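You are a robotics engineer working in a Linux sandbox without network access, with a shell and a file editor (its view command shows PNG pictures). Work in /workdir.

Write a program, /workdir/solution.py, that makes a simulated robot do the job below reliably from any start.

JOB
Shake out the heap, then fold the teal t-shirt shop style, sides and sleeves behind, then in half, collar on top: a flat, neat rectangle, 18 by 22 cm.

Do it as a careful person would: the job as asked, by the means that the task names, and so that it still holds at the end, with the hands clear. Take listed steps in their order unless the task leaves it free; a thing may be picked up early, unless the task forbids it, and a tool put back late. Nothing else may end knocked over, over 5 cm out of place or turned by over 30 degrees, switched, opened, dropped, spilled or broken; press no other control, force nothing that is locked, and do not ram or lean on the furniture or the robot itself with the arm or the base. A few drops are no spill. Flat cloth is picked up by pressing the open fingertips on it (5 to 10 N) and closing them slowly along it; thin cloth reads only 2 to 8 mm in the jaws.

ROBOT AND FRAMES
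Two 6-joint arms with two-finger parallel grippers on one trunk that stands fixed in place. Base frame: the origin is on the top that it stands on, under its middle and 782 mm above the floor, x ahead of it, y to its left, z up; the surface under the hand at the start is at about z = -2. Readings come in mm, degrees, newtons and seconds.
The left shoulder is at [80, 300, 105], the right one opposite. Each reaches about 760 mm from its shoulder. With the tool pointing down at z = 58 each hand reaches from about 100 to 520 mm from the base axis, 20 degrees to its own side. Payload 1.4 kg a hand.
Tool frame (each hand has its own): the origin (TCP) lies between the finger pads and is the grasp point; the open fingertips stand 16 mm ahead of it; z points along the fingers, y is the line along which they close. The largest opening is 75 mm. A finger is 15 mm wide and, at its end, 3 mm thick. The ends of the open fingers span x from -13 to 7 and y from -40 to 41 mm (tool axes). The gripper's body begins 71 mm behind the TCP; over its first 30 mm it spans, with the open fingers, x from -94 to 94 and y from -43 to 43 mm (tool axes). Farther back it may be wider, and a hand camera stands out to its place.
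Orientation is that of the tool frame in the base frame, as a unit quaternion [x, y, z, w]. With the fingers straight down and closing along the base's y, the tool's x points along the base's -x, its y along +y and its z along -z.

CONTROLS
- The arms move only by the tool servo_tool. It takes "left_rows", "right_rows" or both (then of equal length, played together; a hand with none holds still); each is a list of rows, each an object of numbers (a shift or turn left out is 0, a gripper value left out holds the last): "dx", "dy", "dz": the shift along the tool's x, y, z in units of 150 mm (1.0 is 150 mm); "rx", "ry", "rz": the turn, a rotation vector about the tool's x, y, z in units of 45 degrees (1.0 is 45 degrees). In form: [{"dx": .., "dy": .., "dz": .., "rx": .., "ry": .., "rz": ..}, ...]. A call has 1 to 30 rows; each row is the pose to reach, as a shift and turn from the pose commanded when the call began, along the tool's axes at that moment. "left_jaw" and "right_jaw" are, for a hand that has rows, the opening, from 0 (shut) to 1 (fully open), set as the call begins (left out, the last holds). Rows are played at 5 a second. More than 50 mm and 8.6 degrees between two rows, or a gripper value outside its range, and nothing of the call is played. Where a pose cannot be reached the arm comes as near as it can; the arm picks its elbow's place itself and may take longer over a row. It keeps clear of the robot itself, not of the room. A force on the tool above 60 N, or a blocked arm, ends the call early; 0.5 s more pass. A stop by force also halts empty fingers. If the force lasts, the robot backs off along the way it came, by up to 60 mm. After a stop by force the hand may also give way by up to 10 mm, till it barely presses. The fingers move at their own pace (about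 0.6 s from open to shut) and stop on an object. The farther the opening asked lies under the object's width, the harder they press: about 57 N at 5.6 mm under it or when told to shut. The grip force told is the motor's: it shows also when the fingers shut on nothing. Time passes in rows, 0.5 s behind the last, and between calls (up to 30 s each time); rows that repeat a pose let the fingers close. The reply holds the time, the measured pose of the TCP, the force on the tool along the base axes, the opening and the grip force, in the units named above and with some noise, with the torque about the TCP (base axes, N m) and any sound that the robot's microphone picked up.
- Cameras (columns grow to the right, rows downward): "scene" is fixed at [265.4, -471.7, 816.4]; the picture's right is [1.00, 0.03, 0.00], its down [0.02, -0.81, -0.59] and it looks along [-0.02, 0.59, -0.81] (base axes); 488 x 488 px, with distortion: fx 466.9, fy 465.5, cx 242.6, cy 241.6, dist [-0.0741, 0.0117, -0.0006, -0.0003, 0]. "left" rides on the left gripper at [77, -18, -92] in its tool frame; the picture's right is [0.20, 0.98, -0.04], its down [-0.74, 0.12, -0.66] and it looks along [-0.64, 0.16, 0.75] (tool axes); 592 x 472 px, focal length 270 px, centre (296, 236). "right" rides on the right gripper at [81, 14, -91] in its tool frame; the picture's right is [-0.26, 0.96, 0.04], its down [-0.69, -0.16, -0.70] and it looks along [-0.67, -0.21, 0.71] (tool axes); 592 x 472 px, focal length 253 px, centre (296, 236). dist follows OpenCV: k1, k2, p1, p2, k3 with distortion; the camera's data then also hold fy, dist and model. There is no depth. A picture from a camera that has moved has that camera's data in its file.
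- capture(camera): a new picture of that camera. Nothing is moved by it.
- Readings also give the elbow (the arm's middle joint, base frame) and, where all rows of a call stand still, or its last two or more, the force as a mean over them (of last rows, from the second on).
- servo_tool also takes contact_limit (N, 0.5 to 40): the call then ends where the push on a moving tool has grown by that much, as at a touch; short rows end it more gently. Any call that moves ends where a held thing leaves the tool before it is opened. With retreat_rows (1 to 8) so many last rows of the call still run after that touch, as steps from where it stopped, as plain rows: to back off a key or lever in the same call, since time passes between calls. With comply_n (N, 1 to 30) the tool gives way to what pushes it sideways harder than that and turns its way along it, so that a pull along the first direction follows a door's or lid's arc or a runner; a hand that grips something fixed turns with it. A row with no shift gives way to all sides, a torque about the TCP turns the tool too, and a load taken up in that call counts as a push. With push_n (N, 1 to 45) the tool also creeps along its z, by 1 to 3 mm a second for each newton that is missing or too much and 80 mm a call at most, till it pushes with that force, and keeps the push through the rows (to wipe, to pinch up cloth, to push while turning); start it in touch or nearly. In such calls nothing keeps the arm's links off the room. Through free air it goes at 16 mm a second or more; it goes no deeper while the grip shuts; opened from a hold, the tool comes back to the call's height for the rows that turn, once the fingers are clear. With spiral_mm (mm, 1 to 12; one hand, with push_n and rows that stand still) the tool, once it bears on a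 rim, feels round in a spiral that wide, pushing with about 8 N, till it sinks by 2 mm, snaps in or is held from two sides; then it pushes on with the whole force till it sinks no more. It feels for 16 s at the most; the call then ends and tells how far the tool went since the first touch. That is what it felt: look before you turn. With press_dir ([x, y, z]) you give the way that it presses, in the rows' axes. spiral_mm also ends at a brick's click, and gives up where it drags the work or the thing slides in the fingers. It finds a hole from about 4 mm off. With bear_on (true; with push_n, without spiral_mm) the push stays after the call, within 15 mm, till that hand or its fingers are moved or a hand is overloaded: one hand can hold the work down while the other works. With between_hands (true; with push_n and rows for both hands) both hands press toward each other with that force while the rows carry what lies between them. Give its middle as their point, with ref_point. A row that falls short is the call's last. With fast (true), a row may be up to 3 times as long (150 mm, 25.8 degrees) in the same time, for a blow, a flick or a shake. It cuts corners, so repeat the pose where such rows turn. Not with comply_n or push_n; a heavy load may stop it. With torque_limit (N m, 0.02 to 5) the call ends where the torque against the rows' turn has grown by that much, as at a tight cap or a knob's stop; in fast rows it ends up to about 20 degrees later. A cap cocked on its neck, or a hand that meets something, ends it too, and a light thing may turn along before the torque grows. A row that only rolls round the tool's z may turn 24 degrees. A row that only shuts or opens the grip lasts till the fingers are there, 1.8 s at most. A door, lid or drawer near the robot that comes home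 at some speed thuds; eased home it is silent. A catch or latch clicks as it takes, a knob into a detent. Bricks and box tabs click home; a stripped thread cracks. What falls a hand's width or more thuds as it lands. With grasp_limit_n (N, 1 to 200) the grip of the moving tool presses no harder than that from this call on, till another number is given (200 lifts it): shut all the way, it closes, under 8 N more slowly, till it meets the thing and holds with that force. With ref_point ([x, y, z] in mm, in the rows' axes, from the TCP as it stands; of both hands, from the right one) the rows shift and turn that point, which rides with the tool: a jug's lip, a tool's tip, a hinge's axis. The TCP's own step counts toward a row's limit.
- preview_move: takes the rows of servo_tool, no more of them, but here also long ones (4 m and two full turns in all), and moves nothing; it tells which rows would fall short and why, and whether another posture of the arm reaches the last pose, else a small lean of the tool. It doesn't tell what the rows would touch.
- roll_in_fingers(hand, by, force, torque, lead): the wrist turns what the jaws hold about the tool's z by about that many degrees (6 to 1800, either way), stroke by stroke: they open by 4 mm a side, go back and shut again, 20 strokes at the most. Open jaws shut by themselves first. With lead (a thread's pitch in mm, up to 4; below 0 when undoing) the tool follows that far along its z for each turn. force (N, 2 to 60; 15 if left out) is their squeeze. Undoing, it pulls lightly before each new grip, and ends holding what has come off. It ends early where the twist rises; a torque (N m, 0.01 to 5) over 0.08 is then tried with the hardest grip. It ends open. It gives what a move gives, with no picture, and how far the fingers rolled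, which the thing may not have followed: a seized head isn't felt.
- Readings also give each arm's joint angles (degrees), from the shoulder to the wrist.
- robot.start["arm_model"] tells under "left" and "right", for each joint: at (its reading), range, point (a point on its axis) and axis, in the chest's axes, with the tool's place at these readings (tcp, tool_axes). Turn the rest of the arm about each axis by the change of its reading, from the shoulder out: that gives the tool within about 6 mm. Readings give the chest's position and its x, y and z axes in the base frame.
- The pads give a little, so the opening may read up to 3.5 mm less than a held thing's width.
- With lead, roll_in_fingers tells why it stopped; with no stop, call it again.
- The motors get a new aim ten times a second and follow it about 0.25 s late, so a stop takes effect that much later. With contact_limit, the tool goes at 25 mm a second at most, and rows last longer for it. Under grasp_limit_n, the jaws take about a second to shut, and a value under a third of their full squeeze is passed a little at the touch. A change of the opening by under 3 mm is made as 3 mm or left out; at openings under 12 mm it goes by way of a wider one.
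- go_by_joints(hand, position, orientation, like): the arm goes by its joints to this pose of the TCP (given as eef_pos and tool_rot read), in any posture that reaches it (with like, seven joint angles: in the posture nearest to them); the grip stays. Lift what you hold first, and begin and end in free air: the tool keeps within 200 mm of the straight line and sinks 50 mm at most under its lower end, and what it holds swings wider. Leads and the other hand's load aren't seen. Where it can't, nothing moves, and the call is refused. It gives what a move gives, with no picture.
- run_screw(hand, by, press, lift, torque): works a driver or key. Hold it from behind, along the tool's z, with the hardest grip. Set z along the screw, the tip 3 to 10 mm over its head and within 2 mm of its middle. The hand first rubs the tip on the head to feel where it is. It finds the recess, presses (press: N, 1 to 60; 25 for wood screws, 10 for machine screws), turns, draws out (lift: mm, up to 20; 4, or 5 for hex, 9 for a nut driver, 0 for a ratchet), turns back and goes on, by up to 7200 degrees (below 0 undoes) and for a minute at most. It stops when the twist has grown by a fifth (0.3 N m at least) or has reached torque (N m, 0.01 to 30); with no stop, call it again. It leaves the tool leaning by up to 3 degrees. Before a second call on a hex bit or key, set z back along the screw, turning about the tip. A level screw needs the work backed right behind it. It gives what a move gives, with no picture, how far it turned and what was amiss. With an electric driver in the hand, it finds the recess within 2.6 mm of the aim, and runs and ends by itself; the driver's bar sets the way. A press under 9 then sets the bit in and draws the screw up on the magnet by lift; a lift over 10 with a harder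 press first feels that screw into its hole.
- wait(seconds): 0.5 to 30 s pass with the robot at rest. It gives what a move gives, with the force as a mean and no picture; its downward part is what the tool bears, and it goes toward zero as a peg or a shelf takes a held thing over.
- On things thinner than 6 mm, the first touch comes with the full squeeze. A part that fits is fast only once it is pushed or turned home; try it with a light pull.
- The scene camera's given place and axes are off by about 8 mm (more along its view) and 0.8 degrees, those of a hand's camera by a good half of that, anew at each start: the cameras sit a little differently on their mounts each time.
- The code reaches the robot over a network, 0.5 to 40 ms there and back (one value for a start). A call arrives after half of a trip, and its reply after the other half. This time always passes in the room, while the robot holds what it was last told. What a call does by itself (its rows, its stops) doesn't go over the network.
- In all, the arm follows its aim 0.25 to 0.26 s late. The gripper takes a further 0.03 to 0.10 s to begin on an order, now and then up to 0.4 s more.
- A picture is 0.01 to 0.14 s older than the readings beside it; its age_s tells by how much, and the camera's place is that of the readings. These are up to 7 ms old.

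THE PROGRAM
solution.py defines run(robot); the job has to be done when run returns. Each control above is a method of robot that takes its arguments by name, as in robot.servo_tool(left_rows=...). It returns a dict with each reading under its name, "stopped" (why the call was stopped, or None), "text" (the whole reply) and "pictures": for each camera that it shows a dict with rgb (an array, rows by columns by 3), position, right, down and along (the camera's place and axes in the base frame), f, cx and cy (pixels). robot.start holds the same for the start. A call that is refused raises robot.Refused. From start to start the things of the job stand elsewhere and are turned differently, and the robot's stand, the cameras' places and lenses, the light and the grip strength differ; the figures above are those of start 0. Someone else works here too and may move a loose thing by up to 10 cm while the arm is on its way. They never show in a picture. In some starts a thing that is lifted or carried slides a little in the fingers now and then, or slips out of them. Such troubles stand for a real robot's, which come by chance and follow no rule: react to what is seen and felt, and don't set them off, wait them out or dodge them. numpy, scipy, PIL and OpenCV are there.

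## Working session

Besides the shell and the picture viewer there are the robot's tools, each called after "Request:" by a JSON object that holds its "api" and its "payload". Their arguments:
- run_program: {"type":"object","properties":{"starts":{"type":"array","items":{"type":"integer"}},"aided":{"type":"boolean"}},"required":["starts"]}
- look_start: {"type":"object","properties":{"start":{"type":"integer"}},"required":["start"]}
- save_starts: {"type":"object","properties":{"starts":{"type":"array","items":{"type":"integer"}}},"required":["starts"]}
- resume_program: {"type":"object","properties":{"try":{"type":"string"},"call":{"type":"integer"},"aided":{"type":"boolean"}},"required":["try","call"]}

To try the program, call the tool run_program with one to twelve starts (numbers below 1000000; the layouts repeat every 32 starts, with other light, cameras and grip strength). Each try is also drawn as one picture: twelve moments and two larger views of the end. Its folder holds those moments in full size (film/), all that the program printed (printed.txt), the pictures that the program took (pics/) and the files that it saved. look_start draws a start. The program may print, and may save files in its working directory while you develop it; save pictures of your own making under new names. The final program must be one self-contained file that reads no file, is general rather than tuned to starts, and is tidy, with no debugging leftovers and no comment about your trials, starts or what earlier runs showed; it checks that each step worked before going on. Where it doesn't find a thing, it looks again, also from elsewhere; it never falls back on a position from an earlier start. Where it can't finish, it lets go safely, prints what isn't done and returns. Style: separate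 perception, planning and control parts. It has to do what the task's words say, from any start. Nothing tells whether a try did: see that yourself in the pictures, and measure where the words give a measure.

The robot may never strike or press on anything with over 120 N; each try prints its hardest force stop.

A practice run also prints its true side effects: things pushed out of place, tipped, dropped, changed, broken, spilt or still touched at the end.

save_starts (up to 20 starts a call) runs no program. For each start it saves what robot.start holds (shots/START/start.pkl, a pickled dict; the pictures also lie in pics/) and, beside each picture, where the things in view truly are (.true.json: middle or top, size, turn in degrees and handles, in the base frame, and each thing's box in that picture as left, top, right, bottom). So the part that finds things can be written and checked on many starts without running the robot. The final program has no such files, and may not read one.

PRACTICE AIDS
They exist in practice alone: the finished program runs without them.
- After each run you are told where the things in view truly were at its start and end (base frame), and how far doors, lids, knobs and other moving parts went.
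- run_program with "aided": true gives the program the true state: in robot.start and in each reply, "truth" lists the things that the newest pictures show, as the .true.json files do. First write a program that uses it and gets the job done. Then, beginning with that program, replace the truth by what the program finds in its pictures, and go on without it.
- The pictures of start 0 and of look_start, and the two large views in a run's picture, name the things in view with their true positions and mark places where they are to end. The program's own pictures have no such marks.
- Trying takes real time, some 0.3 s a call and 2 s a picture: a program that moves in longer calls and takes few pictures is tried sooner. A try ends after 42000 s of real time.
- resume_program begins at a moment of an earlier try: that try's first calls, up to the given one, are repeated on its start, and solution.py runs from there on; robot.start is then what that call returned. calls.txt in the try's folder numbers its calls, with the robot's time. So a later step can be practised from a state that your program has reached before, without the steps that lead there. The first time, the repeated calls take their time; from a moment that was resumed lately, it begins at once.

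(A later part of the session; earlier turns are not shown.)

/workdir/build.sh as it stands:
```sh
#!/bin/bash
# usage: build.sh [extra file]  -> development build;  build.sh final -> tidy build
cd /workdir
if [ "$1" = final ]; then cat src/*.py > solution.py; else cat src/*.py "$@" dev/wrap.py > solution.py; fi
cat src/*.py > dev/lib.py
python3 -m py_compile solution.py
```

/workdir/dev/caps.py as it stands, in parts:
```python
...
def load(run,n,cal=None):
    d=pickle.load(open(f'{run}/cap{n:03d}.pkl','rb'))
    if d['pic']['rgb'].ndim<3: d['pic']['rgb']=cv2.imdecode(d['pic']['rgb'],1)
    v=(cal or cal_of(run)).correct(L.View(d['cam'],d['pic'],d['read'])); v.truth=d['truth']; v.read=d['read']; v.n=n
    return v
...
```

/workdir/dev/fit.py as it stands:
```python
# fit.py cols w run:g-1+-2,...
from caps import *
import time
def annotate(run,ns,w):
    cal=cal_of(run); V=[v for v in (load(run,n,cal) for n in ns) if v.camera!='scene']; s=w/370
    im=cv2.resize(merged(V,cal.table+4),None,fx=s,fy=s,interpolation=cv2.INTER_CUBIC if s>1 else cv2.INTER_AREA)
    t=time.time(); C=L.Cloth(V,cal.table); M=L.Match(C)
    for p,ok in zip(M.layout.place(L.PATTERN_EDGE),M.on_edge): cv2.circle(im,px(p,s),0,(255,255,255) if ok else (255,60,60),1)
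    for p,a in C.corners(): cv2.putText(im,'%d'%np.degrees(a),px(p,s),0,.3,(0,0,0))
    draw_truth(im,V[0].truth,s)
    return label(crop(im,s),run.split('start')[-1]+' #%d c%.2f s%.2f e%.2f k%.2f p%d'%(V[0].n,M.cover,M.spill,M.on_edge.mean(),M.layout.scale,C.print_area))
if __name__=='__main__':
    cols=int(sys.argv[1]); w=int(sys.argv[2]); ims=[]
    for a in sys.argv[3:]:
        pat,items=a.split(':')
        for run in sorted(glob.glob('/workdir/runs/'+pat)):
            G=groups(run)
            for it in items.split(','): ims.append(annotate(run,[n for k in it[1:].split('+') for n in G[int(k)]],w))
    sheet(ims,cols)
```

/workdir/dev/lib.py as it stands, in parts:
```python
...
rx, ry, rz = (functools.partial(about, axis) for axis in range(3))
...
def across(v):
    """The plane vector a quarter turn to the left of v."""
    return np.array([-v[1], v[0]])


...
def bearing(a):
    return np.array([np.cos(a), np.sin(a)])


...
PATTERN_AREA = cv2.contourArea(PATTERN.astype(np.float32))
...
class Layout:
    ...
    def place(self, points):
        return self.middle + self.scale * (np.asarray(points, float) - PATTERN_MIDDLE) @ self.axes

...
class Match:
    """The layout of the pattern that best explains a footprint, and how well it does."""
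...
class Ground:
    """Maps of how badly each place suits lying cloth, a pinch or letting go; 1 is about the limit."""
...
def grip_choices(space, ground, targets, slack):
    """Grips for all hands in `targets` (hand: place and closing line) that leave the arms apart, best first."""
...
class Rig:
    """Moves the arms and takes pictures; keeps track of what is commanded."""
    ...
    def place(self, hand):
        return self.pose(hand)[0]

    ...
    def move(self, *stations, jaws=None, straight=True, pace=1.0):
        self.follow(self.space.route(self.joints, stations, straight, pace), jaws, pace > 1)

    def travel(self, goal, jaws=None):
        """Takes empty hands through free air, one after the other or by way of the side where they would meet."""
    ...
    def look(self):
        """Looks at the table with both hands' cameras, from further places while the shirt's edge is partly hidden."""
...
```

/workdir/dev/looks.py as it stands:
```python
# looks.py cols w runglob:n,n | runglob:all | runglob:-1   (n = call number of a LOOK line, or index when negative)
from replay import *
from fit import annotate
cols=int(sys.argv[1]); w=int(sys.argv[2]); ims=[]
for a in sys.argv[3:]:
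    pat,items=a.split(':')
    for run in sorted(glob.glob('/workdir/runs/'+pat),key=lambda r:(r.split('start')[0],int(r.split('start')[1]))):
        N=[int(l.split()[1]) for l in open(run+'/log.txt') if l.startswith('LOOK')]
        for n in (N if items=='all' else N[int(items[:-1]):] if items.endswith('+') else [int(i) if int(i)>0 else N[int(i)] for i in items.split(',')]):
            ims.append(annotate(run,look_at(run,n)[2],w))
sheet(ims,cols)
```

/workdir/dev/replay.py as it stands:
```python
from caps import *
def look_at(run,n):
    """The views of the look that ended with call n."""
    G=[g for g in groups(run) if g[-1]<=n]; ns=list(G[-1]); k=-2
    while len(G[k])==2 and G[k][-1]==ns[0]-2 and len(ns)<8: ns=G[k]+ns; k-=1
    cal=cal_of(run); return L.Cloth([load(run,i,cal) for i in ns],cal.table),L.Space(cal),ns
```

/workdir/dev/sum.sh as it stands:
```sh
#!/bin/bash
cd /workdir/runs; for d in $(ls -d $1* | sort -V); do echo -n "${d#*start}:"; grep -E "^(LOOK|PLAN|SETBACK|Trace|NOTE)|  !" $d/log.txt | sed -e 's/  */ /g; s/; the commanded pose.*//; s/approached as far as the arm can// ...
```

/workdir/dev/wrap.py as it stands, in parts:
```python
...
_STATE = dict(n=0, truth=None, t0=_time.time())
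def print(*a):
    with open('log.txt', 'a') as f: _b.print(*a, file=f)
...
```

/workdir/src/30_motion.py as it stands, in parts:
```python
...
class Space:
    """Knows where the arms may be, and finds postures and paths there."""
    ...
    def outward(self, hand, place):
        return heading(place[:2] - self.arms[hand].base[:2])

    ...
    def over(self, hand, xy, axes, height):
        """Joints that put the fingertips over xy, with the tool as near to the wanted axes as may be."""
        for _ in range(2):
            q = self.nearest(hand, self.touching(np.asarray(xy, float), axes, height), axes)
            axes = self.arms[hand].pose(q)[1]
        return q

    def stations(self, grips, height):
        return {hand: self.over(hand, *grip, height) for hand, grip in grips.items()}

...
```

View /workdir/view/m.jpg

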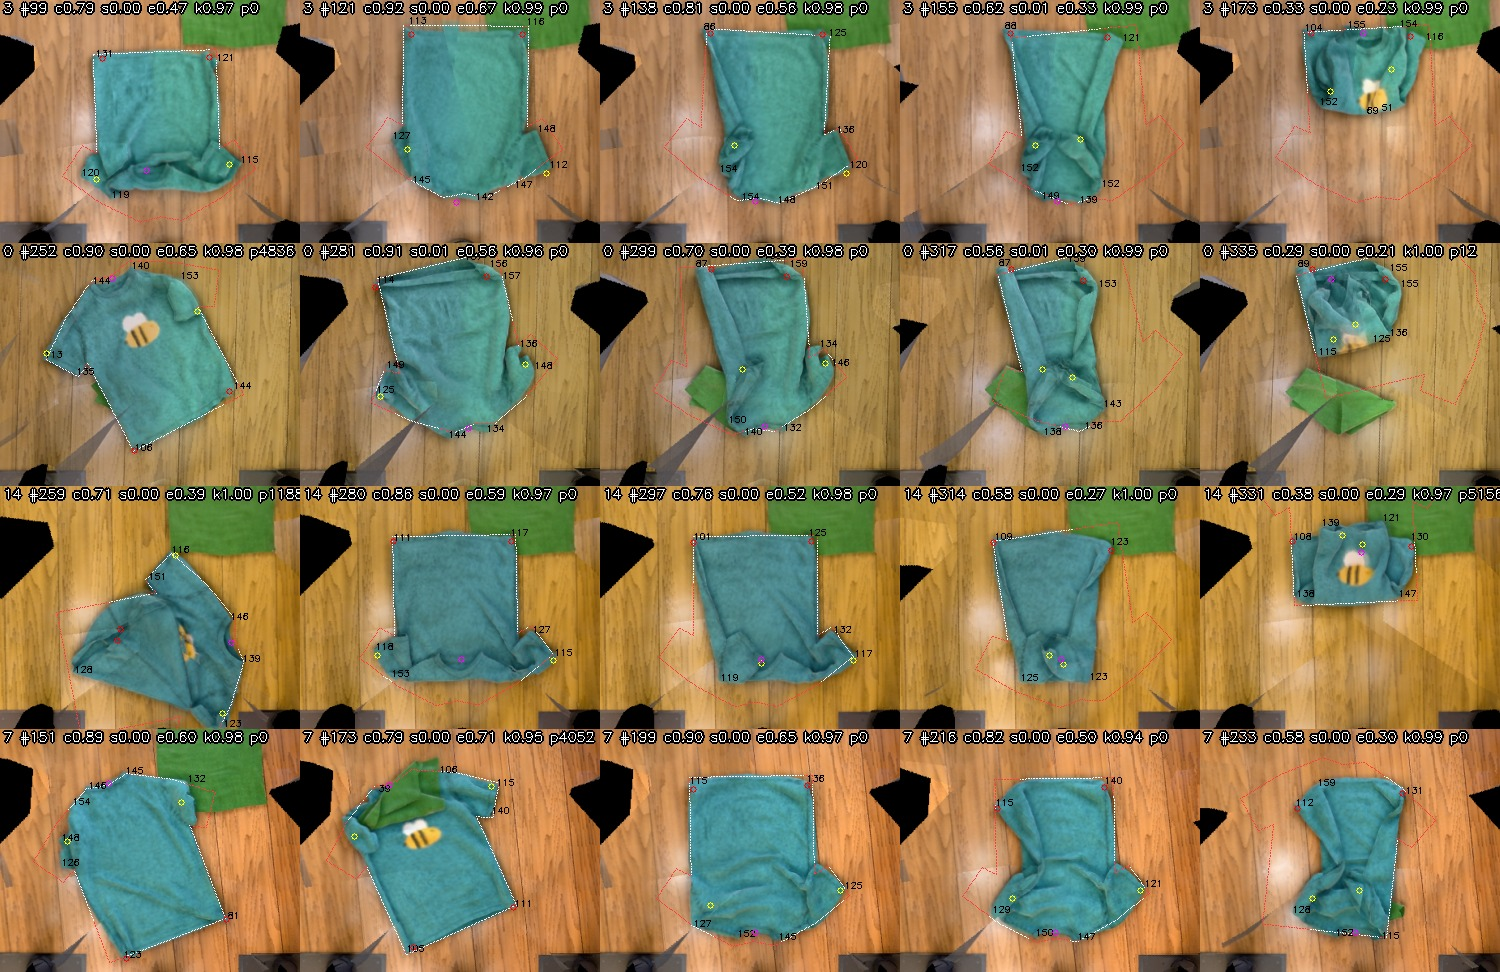

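```bash
cd /workdir/dev && python3 looks.py 5 300 018_start0:91,114,143,204 018_start14:206 018_start11:127,158,187,208,248 018_start9:106,135,212,303 018_start1:293
```

```text
(no output)
```

View /workdir/view/m.jpg

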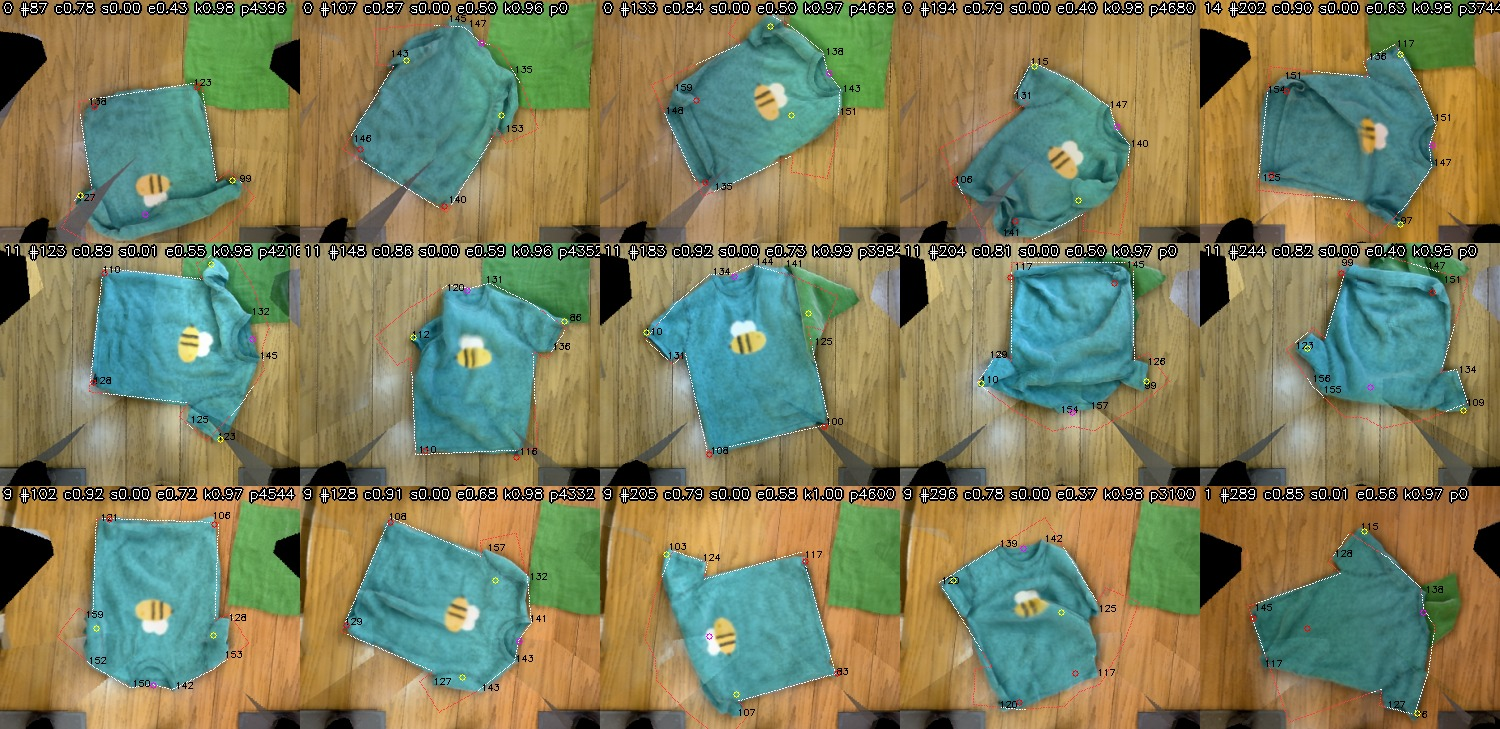

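```bash
cd /workdir/dev && python3 - <<'E'
import pickle,numpy as np
lay=pickle.load(open('layouts.pkl','rb'))
print(*['%d:%s%s'%(s,np.array(lay[s]['green napkin']['own_corners'])[2:,:2].astype(int).ravel()[:3].tolist(),np.array(lay[s]['bean bowl']['centre'][:2]).astype(int).tolist() if 'bean bowl' in lay[s] else '') for s in range(32)])
E
cat > res.py <<'E'
def resumed(robot, src):
    rig = Rig(robot)
    rig.calibration.values = np.load('/workdir/runs/%s/cal.npy' % src); np.save('cal.npy', rig.calibration.values); rig.space = Space(rig.calibration)
    return rig
def see(rig):
    cloth = rig.look(); M = Match(cloth)
    print('LOOK', _STATE['n'], 'area %.2f cover %.2f edge %.2f' % (cloth.area / PATTERN_AREA, M.cover, M.on_edge.mean()), 'up', M.face_up, 'hemward %.0f' % np.degrees(M.layout.hemward), M.layout.middle)
    return cloth, M
def setback(e): print('SETBACK', e, '/'.join(f.name for f in _tb.extract_tb(e.__traceback__)[1:]))
def press(rig, grips, force=6, opening=40):
    S = rig.space; depths = dict.fromkeys(grips, -1.0)
    pressed = lambda: {h: S.over(h, *g, -depths[h]) for h, g in grips.items()}
    rig.travel(S.stations(grips, 60), dict.fromkeys(grips, opening / 75))
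    rig.move(*(S.stations(grips, h) for h in (30, 16, 7)), pressed())
    for _ in range(4):
        missing = {h: force - rig.reading[h + "_wrist_force"][2] for h in grips}
        if max(missing.values()) < 0: break
        depths = {h: depths[h] + np.clip((missing[h] + 2) / 2.5, 0, 4) for h in grips}; rig.move(pressed())
    return depths
def slide(rig, cloth, points, pivot, shift, turn):
    S = rig.space
    grips = next(grip_choices(S, Ground(cloth), {h: (xy, across(bearing(S.outward(h, xy) - turn / 2))) for h, xy in points.items()}, np.pi / 2))
    d = press(rig, grips)
    at = lambda s, up=0: {h: S.over(h, pivot + s * np.array(shift) + rz(s * turn)[:2, :2] @ (g.xy - pivot), rz(s * turn) @ g.axes, up - d[h]) for h, g in grips.items()}
    rig.move(*[at(s) for s in np.linspace(0, .5, 7)[1:]]); rig.move(*[at(s) for s in np.linspace(.5, 1, 7)[1:]]); rig.move(at(1, 15), at(1, 60))
E
cat > e.py <<'E'
def run(robot):
    rig = resumed(robot, '018_start3'); cloth, M = see(rig); Y = M.layout
    slide(rig, cloth, {'left': Y.place((110, 170)), 'right': Y.place((-110, 200))}, Y.middle, (-50, 20), np.radians(50)); cloth, M = see(rig); Y = M.layout
    slide(rig, cloth, {'left': Y.place((60, 80)), 'right': Y.place((-60, 320))}, Y.middle, (20, 0), np.radians(45)); see(rig)
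E
cd .. && ./build.sh dev/res.py dev/e.py
```

```text
0:[404, -56, 392][726, 133] 1:[453, -86, 433][761, 119] 2:[496, -11, 505][799, 189] 3:[544, -48, 545] 4:[505, 13, 531][722, 194] 5:[429, -81, 395][715, 52] 6:[388, -17, 405][649, 182] 7:[450, 0, 474][716, 269] 8:[475, -86, 457][736, 49] 9:[364, -160, 334][682, 70] 10:[375, -83, 350][666, 114] 11:[462, -55, 456][710, 191] 12:[425, -151, 404][704, 41] 13:[545, -52, 547] 14:[493, -21, 494][775, 125] 15:[455, -93, 424] 16:[499, -18, 516][743, 243] 17:[354, -113, 340][644, 130] 18:[431, -98, 433][760, 115] 19:[539, -70, 535] 20:[377, -127, 359][681, -3] 21:[414, -108, 404][676, 35] 22:[429, -56, 442] 23:[530, -19, 526] 24:[407, -71, 382][744, 93] 25:[466, -7, 480][777, 175] 26:[457, -126, 424] 27:[412, -64, 378][733, 117] 28:[496, -40, 494][805, 144] 29:[420, -85, 429][659, 169] 30:[399, -135, 377][689, 86] 31:[434, -69, 440][744, 180]
```

Request:
{"api": "resume_program", "payload": {"try": "018_start3", "call": 125, "aided": true}}

```text
start 3: the program ran to its end; ended at 183 s after 30 calls; force stops 0; side effects: none; picture: runs/019_start3/film.png
truly, at the start (base frame, mm): teal t-shirt middle [401.0, 243.0, 26.0], its own corners (two of the hem, then the upper outer ends) [[421.0, 250.0, 1.0], [451.0, 286.0, 28.0], [434.0, 326.0, 0.0], [367.0, 203.0, 0.0]], the middle of its top edge [345.0, 316.0, 5.0], 20% lying open; green napkin middle [671.0, -177.0, -1.0], its own corners [[808.0, -311.0, -1.0], [807.0, -51.0, 0.0], [544.0, -48.0, -1.0], [545.0, -309.0, 0.0]], 100% lying open
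truly, at the end (base frame, mm): teal t-shirt middle [346.0, 11.0, 5.0], its own corners (two of the hem, then the upper outer ends) [[272.0, 234.0, 1.0], [514.0, 182.0, 20.0], [500.0, -172.0, 3.0], [177.0, 37.0, 6.0]], the middle of its top edge [269.0, -153.0, 1.0], 80% lying open; green napkin middle [668.0, -183.0, -1.0], its own corners [[813.0, -308.0, -1.0], [795.0, -49.0, 0.0], [532.0, -64.0, 0.0], [550.0, -323.0, 0.0]], 100% lying open
truly, parts that move: lantern switch turns from 0 (shut) to 60 (open) degrees: 0 at the start, 0 to 0 on the way, 0 at the end; lantern crank turns from 0 (shut) to 360 (open) degrees: 0 at the start, 0 to 0 on the way, 0 at the end; coffee mill crank turns from 0 (shut) to 360 (open) degrees: 0 at the start, 0 to 0 on the way, 0 at the end
```

```bash
cd /workdir/dev; ./sum.sh 019; python3 looks.py 3 400 019*:all; grep -E "^  #(1[0-5]) " ../runs/019*/log.txt | cut -d'|' -f1
```

```text
3: #8[.92 F 358] #19[.86 F 42] #30[.92 F 80]
  #10 t162.9 w942 l[414 109 16] F[1 -1 10] w40.0 r[377 -118 16] F[0 2 12] w40.0 
  #11 t164.7 w958 l[354 121 16] F[5 -2 9] w39.8 r[390 -105 17] F[-2 -2 9] w40.0 
  #12 t166.4 w975 l[285 120 16] F[4 1 12] w40.0 r[407 -67 18] F[-4 -4 9] w39.8 
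  #13 t167.3 w982 l[267 126 70] F[-0 -1 -2] w40.0 r[410 -59 70] F[-1 -1 -1] w40.0 
  #14 t169.9 w985 l[273 126 357] F[-1 0 -1] w40.0 r[273 -126 357] F[1 0 -0] w40.0 Traceback (most recent call last):
  File "/workdir/dev/looks.py", line 10, in <module>
    ims.append(annotate(run,look_at(run,n)[2],w))
                            ~~~~~~~^^^^^^^
  File "/workdir/dev/replay.py", line 5, in look_at
    while len(G[k])==2 and G[k][-1]==ns[0]-2 and len(ns)<8: ns=G[k]+ns; k-=1
              ~^^^
IndexError: list index out of range
```

View /workdir/view/m.jpg

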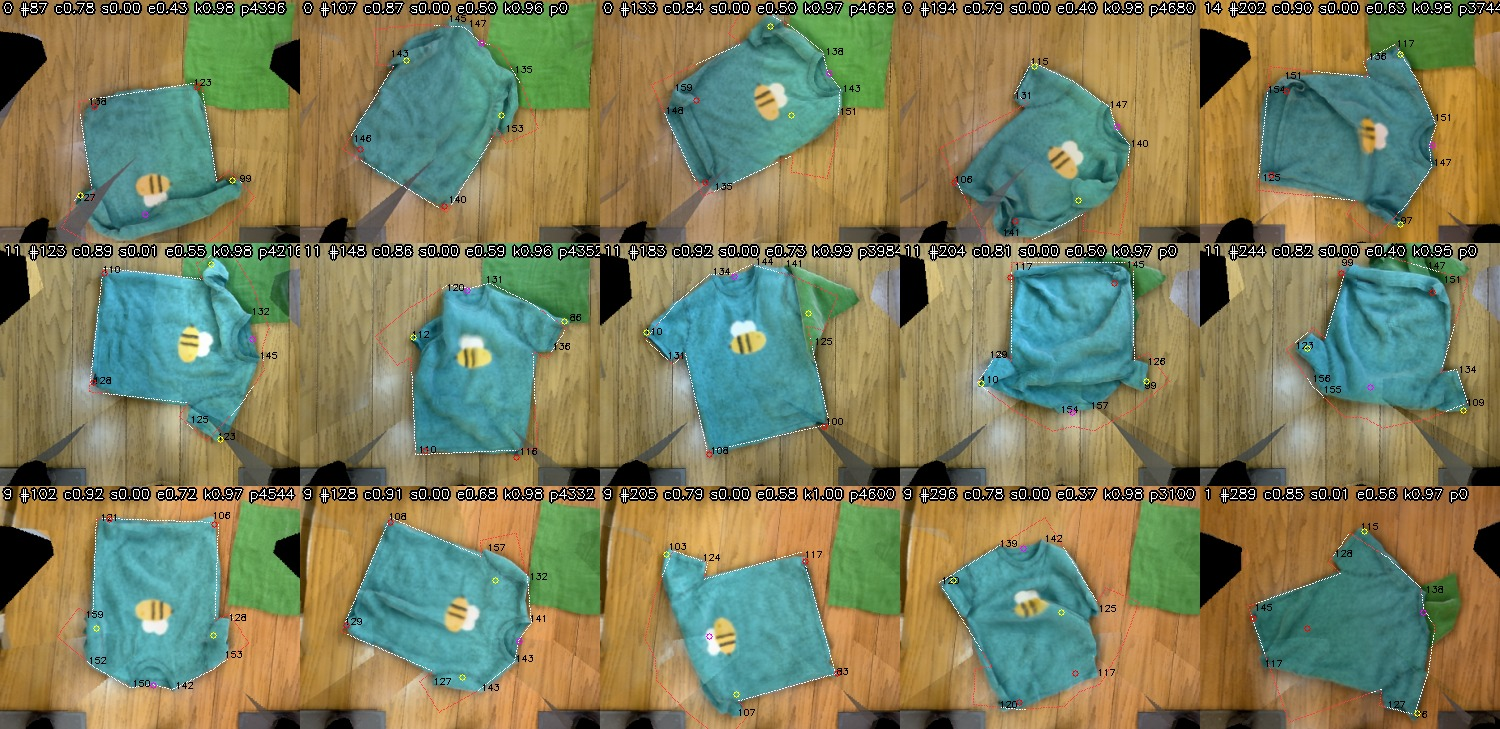

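```bash
cd /workdir && ls . src dev runs | head -150 && wc -l src/* && cat build.sh
```

```text
.:
__pycache__
build.sh
dev
pics
runs
shots
solution.py
src
start0
view

dev:
calib0.py
calib1.py
caps.py
chain.py
ctl0.py
e.py
ed.py
exp1.py
exp2.py
exp3.py
exp4.py
exp5.py
exp6.py
fake.py
fit.py
info.py
kin.py
layouts.pkl
lib.py
looks.py
mont.py
probe1.py
probe2.py
probe3.py
probe4.py
probe5.py
replay.py
res.py
sheet.py
show.py
skills.py
sum.sh
t1.py
t10.py
t11.py
t12.py
t13.py
t14.py
t2.py
t3.py
t4.py
t5.py
t6.py
t7.py
t8.py
t9.py
why.py
wrap.py

runs:
002_start1
004_start0
005_start2
005_start5
005_start7
005_start8
006_start5
006_start7
006_start8
007_start5
007_start7
007_start8
008_start0
008_start19
008_start30
008_start4
008_start5
009_start0
009_start19
009_start30
009_start4
009_start5
009_start8
010_start5
011_start4
012_start4
013_start4
014_start4
015_start4
016_start0
016_start1
016_start10
016_start11
016_start12
016_start13
016_start14
016_start2
016_start3
016_start6
016_start7
016_start9
017_start13
017_start2
018_start0
018_start1
018_start10
018_start11
018_start12
018_start13
018_start14
018_start2
018_start3
018_start6
018_start7
018_start9
019_start3

src:
00_head.py
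10_arm.py
20_camera.py
25_cloth.py
30_motion.py
35_places.py
38_choice.py
40_control.py
45_skills.py
   26 src/00_head.py
  145 src/10_arm.py
  203 src/20_camera.py
  205 src/25_cloth.py
  151 src/30_motion.py
  125 src/35_places.py
  207 src/38_choice.py
  120 src/40_control.py
  137 src/45_skills.py
 1319 total
#!/bin/bash
# usage: build.sh [extra file]  -> development build;  build.sh final -> tidy build
cd /workdir
if [ "$1" = final ]; then cat src/*.py > solution.py; else cat src/*.py "$@" dev/wrap.py > solution.py; fi
cat src/*.py > dev/lib.py
python3 -m py_compile solution.py
```

```bash
cd /workdir && cat src/00_head.py src/10_arm.py src/20_camera.py
```

```text
"""Shakes out a heaped t-shirt and folds it shop style with two arms.

Parts: geometry and arm model, perception, planning, control, and the job's steps.
Lengths are mm in the base frame and angles radians, unless a name says otherwise.
"""
import collections
import contextlib
import functools
import itertools

import cv2
import numpy as np
from scipy import ndimage
from scipy.spatial import cKDTree
from scipy.spatial.transform import Rotation

HANDS = ("left", "right")
SIDE = {"left": 1.0, "right": -1.0}
OTHER = {"left": "right", "right": "left"}
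UP = np.array([0.0, 0.0, 1.0])


class Setback(Exception):
    """A step did not work; the shirt has to be looked at anew."""


# ======================================================================================================
# Geometry and arm model
# ======================================================================================================

def about(axis, angle):
    """The rotation matrix about a coordinate axis, for one angle or an array of them."""
    i, j = (axis + 1) % 3, (axis + 2) % 3
    turn = np.zeros(np.shape(angle) + (3, 3))
    turn[..., axis, axis] = 1
    turn[..., i, i] = turn[..., j, j] = np.cos(angle)
    turn[..., j, i] = np.sin(angle)
    turn[..., i, j] = -turn[..., j, i]
    return turn


rx, ry, rz = (functools.partial(about, axis) for axis in range(3))


def wrap(angle, period=2 * np.pi):
    return (angle + period / 2) % period - period / 2


def norm(v):
    return np.linalg.norm(v, axis=-1)


def unit(v):
    v = np.asarray(v, float)
    return v / max(norm(v), 1e-9)


def across(v):
    """The plane vector a quarter turn to the left of v."""
    return np.array([-v[1], v[0]])


def heading(v):
    return np.arctan2(v[1], v[0])


def bearing(a):
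    return np.array([np.cos(a), np.sin(a)])


def turn_between(a, b):
    return np.arccos(np.clip((np.sum(a * b) - 1) / 2, -1, 1))


SHOULDER = np.array([20.0, 0.0, 105.0])
UPPER_ARM, FOREARM, FOREARM_BEND, WRIST_LINK = 264.0, 252.2, np.radians(13.76), 74.1
WRIST_TO_TCP = np.array([44.0, 0.0, 166.1])
JOINT_LOW = np.radians([-140.0, -40.0, 24.0, -86.0, -86.0, -115.0])
JOINT_HIGH = np.radians([140.0, 115.0, 170.0, 86.0, 86.0, 115.0])
JOINT_HOME = np.radians([0.0, 25.0, 72.0, 83.0, 0.0, 0.0])
MIRROR = {"left": np.ones(6), "right": np.array([-1.0, 1, 1, 1, -1, -1])}
FINGER_TIP = np.array([[-13.0, 0.0, 16.0], [7.0, 0.0, 16.0]])
JAW_SPAN = 75.0
# Spheres (x, y, z, radius) round the hand, in the tool frame, and round the wrist motor, in its link's frame.
HAND_BALLS = np.array([[-3, 0, 2, 16], [-15, 0, -28, 30], [-40, 0, -62, 48], [-44, 0, -88, 62],
                       [-44, 0, -130, 40], [-44, 0, -166, 45], [12, 0, -122, 22], [48, 0, -112, 24],
                       [86, 0, -102, 38]], float)
WRIST_BALLS = np.array([[-62, 0, 0, 52], [-45, 0, -45, 42]], float)
BALL_RADII = np.r_[HAND_BALLS[:, 3], WRIST_BALLS[:, 3], 60, 70, 62, 55, 50, 45, np.full(6, 40.0)]
WRIST_BALL, FIRST_ARM_BALL = 5, len(HAND_BALLS) + len(WRIST_BALLS)


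class Arm:
    """Kinematics of one arm. Joint vectors are motor angles; `offset` is what the links truly differ by."""

    def __init__(self, hand, offset=np.zeros(6)):
        self.hand = hand
        self.base = np.array([60.0, 300.0 * SIDE[hand], 0.0])
        self.origin, self.offset = self.base, np.zeros(6)
        if offset.any():
            self.origin = self.base + self.pose(JOINT_HOME)[0] - self.pose(JOINT_HOME + offset)[0]
            self.offset = offset

    def read(self, reading):
        j, s = reading[self.hand + "_joint angles"], SIDE[self.hand]
        return np.radians([-s * j[0], j[1], j[3], j[4], -s * (j[5] - 90), -s * j[6]])

    def _chain(self, q):
        q = q + self.offset
        yaw = rz(q[0])
        shoulder = self.origin + yaw @ SHOULDER
        elbow = shoulder + yaw @ ry(q[1])[:, 2] * UPPER_ARM
        knuckle = elbow + yaw @ ry(q[1] + q[2] - FOREARM_BEND)[:, 2] * FOREARM
        link = yaw @ ry(q[1] + q[2] + q[3])
        return shoulder, elbow, knuckle, knuckle + link[:, 2] * WRIST_LINK, link, link @ rx(q[4]) @ rz(q[5])

    def pose(self, q):
        """Place and axes of the tool."""
        *_, wrist, _, axes = self._chain(q)
        return wrist + axes @ WRIST_TO_TCP, axes

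    def balls(self, q):
        """Centres of the spheres that cover the arm, in the order of BALL_RADII."""
        shoulder, elbow, knuckle, wrist, link, axes = self._chain(q)
        s = np.arange(6)[:, None] / 5
        return np.vstack([wrist + (WRIST_TO_TCP + HAND_BALLS[:, :3]) @ axes.T, wrist + WRIST_BALLS[:, :3] @ link.T,
                          elbow + s * (knuckle - elbow), shoulder + s * (elbow - shoulder)])

    def solve(self, place, axes):
        """Joints for a pose of the tool, or None."""
        wrist = place - axes @ WRIST_TO_TCP - self.origin
        yaw = heading(wrist)
        local = rz(-yaw) @ axes
        swing = -np.arcsin(np.clip(local[1, 2], -1, 1))
        pitch = (np.arctan2(local[0, 2], local[2, 2]) + 1.2) % (2 * np.pi) - 1.2
        roll = heading((ry(pitch) @ rx(swing)).T @ local[:, 0])
        out = np.hypot(wrist[0], wrist[1]) - SHOULDER[0] - WRIST_LINK * np.sin(pitch)
        lift, bend = self._two_links(out, wrist[2] - SHOULDER[2] - WRIST_LINK * np.cos(pitch), FOREARM)
        q = np.array([yaw, lift, bend + FOREARM_BEND, pitch - lift - bend - FOREARM_BEND, swing, roll]) - self.offset
        return q if allowed(q) else None

    def solve_place(self, place, wrists):
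        """For rows of the three wrist joints: the joints that put the TCP at a place, and the tool's axes."""
        flex, swing, roll = (wrists + self.offset[3:]).T
        link = ry(flex)
        hand = link @ rx(swing) @ rz(roll)
        x, y, z = (ry(-FOREARM_BEND)[:, 2] * FOREARM + link[:, :, 2] * WRIST_LINK + hand @ WRIST_TO_TCP).T
        aim = place - self.origin
        out = np.sqrt(np.maximum(aim[0] ** 2 + aim[1] ** 2 - y ** 2, 0))
        lift, bend = self._two_links(np.where(out > 0, out, np.nan) - SHOULDER[0], aim[2] - SHOULDER[2], np.hypot(x, z))
        yaw, bend = heading(aim) - np.arctan2(y, out), bend - np.arctan2(x, z)
        return np.c_[yaw, lift, bend, flex, swing, roll] - self.offset, rz(yaw) @ ry(lift + bend) @ hand

    @staticmethod
    def _two_links(out, rise, second):
        c = (out ** 2 + rise ** 2 - UPPER_ARM ** 2 - second ** 2) / (2 * UPPER_ARM * second)
        bend = np.arccos(np.where(np.abs(c) < 0.985, c, np.nan))
        return np.arctan2(out, rise) - np.arctan2(second * np.sin(bend), UPPER_ARM + second * c), bend


def allowed(q):
    return np.all((q >= JOINT_LOW - 1e-6) & (q <= JOINT_HIGH + 1e-6), axis=-1)


NOMINAL = {hand: Arm(hand) for hand in HANDS}


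def gap_between(balls_a, balls_b):
    return (norm(balls_a[:, None] - balls_b) - BALL_RADII[:, None] - BALL_RADII).min()


# ======================================================================================================
# Perception: cameras and their calibration on the table's grain
# ======================================================================================================

CELL, MAP_CORNER, MAP_SHAPE = 2.0, np.array([780.0, 560.0]), (410, 530)
MAP_X, MAP_Y = np.meshgrid(*(np.float32(c - CELL * np.arange(n)) for c, n in zip(MAP_CORNER, MAP_SHAPE)),
                           indexing="ij")
SPHERE = np.array([unit(np.array(c) - 1) for c in np.ndindex(3, 3, 3)])


def cell_to_xy(cells):
    return MAP_CORNER - CELL * np.asarray(cells, float)[..., ::-1]


def xy_to_cell(xy):
    return ((MAP_CORNER - np.asarray(xy, float)[..., :2]) / CELL)[..., ::-1]


def disc(radius):
    size = 2 * int(round(radius / CELL)) + 1
    return cv2.getStructuringElement(cv2.MORPH_ELLIPSE, (size, size))


def grow(mask, radius):
    """Dilates a map mask by so many mm; erodes it where the radius is below 0."""
    return (cv2.dilate if radius > 0 else cv2.erode)(mask.astype(np.uint8), disc(abs(radius))) > 0


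class View:
    """One picture with its camera's model and the pixels that the robot does not hide."""

    def __init__(self, camera, picture, reading):
        self.camera = camera
        self.rgb = np.ascontiguousarray(picture["rgb"])
        self.focal = np.array([picture["f"], picture.get("fy", picture["f"])])
        self.centre = np.array([picture["cx"], picture["cy"]])
        self.k1, self.k2 = picture.get("dist", (0.0, 0.0))[:2]
        axes = np.array([picture["right"], picture["down"], picture["along"]]).T
        self.given = np.array(picture["position"], float), Rotation.from_matrix(axes).as_matrix()
        self.place, self.axes = self.given
        self.joints = {hand: NOMINAL[hand].read(reading) for hand in HANDS}
        self.free = np.full(self.rgb.shape[:2], 255, np.uint8)
        for solid in self._robot_solids(reading):
            pixels, depth = self.project(solid)
            if np.sum(depth > 5) > 2:
                outline = cv2.convexHull(np.clip(pixels[depth > 5], -9000, 9000).astype(np.int32))
                cv2.fillConvexPoly(self.free, outline, 0)

    def _robot_solids(self, reading):
        yield UP * 30 + 62 * SPHERE
        yield np.vstack([UP * z + 30 * SPHERE for z in (60, 300)])
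        for hand, arm in NOMINAL.items():
            first = FIRST_ARM_BALL if hand == self.camera else 0
            for centre, radius in zip(arm.balls(self.joints[hand])[first:], BALL_RADII[first:]):
                yield centre + radius * SPHERE
            yield np.vstack([arm.base + UP * z + 45 * SPHERE for z in (30, 70)])
        if self.camera in HANDS:
            tcp, axes = NOMINAL[self.camera].pose(self.joints[self.camera])
            finger = np.array([(x, y, z) for xs, ys, z in (((-14, 11), (-5, 8), 20), ((-70, -10), (-5, 30), -46),
                                                           ((-70, -10), (-5, 30), -70)) for x in xs for y in ys], float)
            finger[:, 1] += reading[self.camera + "_width"] / 2
            body = np.array(list(itertools.product((-85, -8), (-55, 55), (-60, -125))))
            for solid in (finger, finger * [1, -1, 1], body):
                yield tcp + solid @ axes.T

    def project(self, points):
        local = (points - self.place) @ self.axes
        plain = local[..., :2] / np.maximum(local[..., 2:], 1)
        if self.k1:
            r2 = np.minimum(np.sum(plain ** 2, -1, keepdims=True), 1.0)
            plain = plain * (1 + self.k1 * r2 + self.k2 * r2 ** 2)
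        return plain * self.focal + self.centre, local[..., 2]

    def rays_to(self, xy, z):
        """Directions, in the camera's frame, toward points of a level plane."""
        return (np.c_[xy, np.full(len(xy), z)] - self.place) @ self.axes

    def on_plane(self, z):
        """The picture laid on the map at height z, and where it is seen."""
        pixels, depth = self.project(np.dstack([MAP_X, MAP_Y, np.full(MAP_SHAPE, z, np.float32)]))
        pixels[depth < 1] = -9
        flat = cv2.remap(np.dstack([self.rgb, self.free]), pixels.astype(np.float32), None, cv2.INTER_LINEAR)
        return flat[..., :3].astype(np.float32), flat[..., 3] > 250


def grain(view, z):
    """Contrast-normalised texture of the bare table in a view, and where it is valid."""
    rgb, seen = view.on_plane(z)
    bare = rgb[..., 2] < 0.95 * np.maximum(rgb[..., 0], 0.8 * rgb[..., 1])
    valid = grow(seen & bare & (np.abs(MAP_Y) < 440) & (MAP_X < 680), -4).astype(np.float32)

    def blur(image, sigma):
        return cv2.GaussianBlur(image * valid, (0, 0), sigma) / (cv2.GaussianBlur(valid, (0, 0), sigma) + 1e-4)

    grey = np.log(rgb.mean(-1) + 10)
    detail = blur(grey, 0.7) - blur(grey, 3)
    return detail / np.sqrt(blur(detail ** 2, 3) + 1e-4) * valid, valid


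def match_grain(first, second, reach, half=18):
    """Pairs of map places that show the same patch of table in two textures, or None."""
    (a, a_valid), (b, b_valid) = first, second
    b = np.pad(b, reach)
    pairs = []
    for i, j in itertools.product(*(range(half, n - half, 24) for n in MAP_SHAPE)):
        patch = np.s_[i - half:i + half + 1, j - half:j + half + 1]
        if a_valid[patch].mean() < 0.8 or b_valid[patch].mean() < 0.6:
            continue
        around = b[i - half:i + half + 1 + 2 * reach, j - half:j + half + 1 + 2 * reach]
        score = cv2.matchTemplate(around, a[patch], cv2.TM_CCORR) / (np.sum(a[patch] ** 2) + 1e-6)
        _, top, _, (u, v) = cv2.minMaxLoc(score)
        if top > 0.35 and 0 < u < 2 * reach and 0 < v < 2 * reach:
            du, dv = (0.5 * (lo - hi) / (lo - 2 * top + hi - 1e-9)
                      for lo, hi in ((score[v, u - 1], score[v, u + 1]), (score[v - 1, u], score[v + 1, u])))
            pairs.append(((j, i), (j + u + du - reach, i + v + dv - reach)))
    if len(pairs) < 10:
        return None
    pairs = np.array(pairs, np.float32)
    fit, agree = cv2.findHomography(pairs[:, 0], pairs[:, 1], cv2.RANSAC, 1.2)
    if fit is None or agree.sum() < max(10, 0.3 * len(pairs)):
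        return None
    return cell_to_xy(pairs[agree.ravel() > 0])


class Calibration:
    """Table height, joint offsets and camera mounts, adjusted till all views agree on the table's grain."""

    HAND_SPREAD = np.r_[np.radians([0.2, 0.2, 0.2, 2.5, 2, 2]), np.radians([0.3] * 3), [4.0] * 3]
    SCENE_SPREAD = np.r_[np.radians([0.5] * 3), 6, 6, 8]
    PLAY_SPREAD = np.radians([0.1, 0.1, 0.1, 0.3, 0.3, 0.3])
    SPREAD = np.r_[4.0, HAND_SPREAD, HAND_SPREAD, SCENE_SPREAD]
    SLOTS = {"left": np.arange(1, 13), "right": np.arange(13, 25), "scene": np.arange(25, 31)}
    TABLE_GUESS = -4.0

    def __init__(self):
        self.values = np.zeros(len(self.SPREAD))

    @property
    def table(self):
        return self.TABLE_GUESS + self.values[0]

    def arm(self, hand):
        return Arm(hand, self.values[self.SLOTS[hand]][:6])

    def correct(self, view):
        view.place, view.axes = self._camera(view, np.r_[self.values[self.SLOTS[view.camera]], np.zeros(6)])
        return view

    def fit(self, views):
        """Adjusts the values; tells whether both hands' pictures could be tied together."""
        for reach in (36, 6):
            textures = [grain(self.correct(view), self.table) for view in views]
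            links = []
            for i, j in itertools.combinations(range(len(views)), 2):
                pairs = match_grain(textures[i], textures[j], reach)
                if pairs is not None:
                    links.append([(k, views[k].rays_to(pairs[:, n], self.table)) for n, k in enumerate((i, j))])
            tied = [views[k].camera for link in links for k, _ in link]
            if min(tied.count(hand) for hand in HANDS) < 6:
                return False
            self._adjust(views, links)
        return True

    @staticmethod
    def _camera(view, x):
        place, axes = view.given
        if view.camera == "scene":
            return place + x[3:6], Rotation.from_rotvec(x[:3]).as_matrix() @ axes
        q = view.joints[view.camera]
        read_tcp, read_axes = NOMINAL[view.camera].pose(q)
        tcp, tool = Arm(view.camera, x[:6]).pose(q + x[12:])
        turn = tool @ read_axes.T
        return tcp + turn @ (place - read_tcp) + tool @ x[9:12], turn @ axes @ Rotation.from_rotvec(x[6:9]).as_matrix()

    def _adjust(self, views, links, step=1e-3):
        def hit(camera, rays, z):
            way = rays @ camera[1].T
            return camera[0][:2] + way[:, :2] * (z - camera[0][2]) / way[:, 2:]

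        shared = len(self.SPREAD)
        spread = np.r_[self.SPREAD, np.tile(self.PLAY_SPREAD, len(views))]
        slots = [np.r_[self.SLOTS[view.camera], shared + 6 * i + np.arange(6)] for i, view in enumerate(views)]
        x = np.zeros(len(spread))
        for tolerance in (30, 15, 6, 2, 2):
            z = self.TABLE_GUESS + x[0] * spread[0]
            cameras = [[self._camera(view, (x[k] + nudge) * spread[k]) for nudge in step * np.eye(len(k) + 1)[:, 1:]]
                       for view, k in zip(views, slots)]
            normal, slope = np.eye(len(x)), -x
            for link in links:
                jacobian, miss = np.zeros((len(link[0][1]), 2, len(x))), 0
                for sign, (i, rays) in zip((1, -1), link):
                    hits = np.array([hit(camera, rays, z) for camera in cameras[i]])
                    miss = miss + sign * hits[0]
                    jacobian[:, :, slots[i]] += sign * (hits[1:] - hits[0]).transpose(1, 2, 0) / step
                    jacobian[:, :, 0] += sign * (hit(cameras[i][0], rays, z + spread[0]) - hits[0])
                weight = 0.25 / (1 + (norm(miss) / tolerance) ** 2)
                weighted = (jacobian * weight[:, None, None]).reshape(-1, len(x))
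                normal += weighted.T @ jacobian.reshape(-1, len(x))
                slope = slope - weighted.T @ miss.ravel()
            x = x + np.linalg.solve(normal, slope)
        self.values = (x * spread)[:shared]
```

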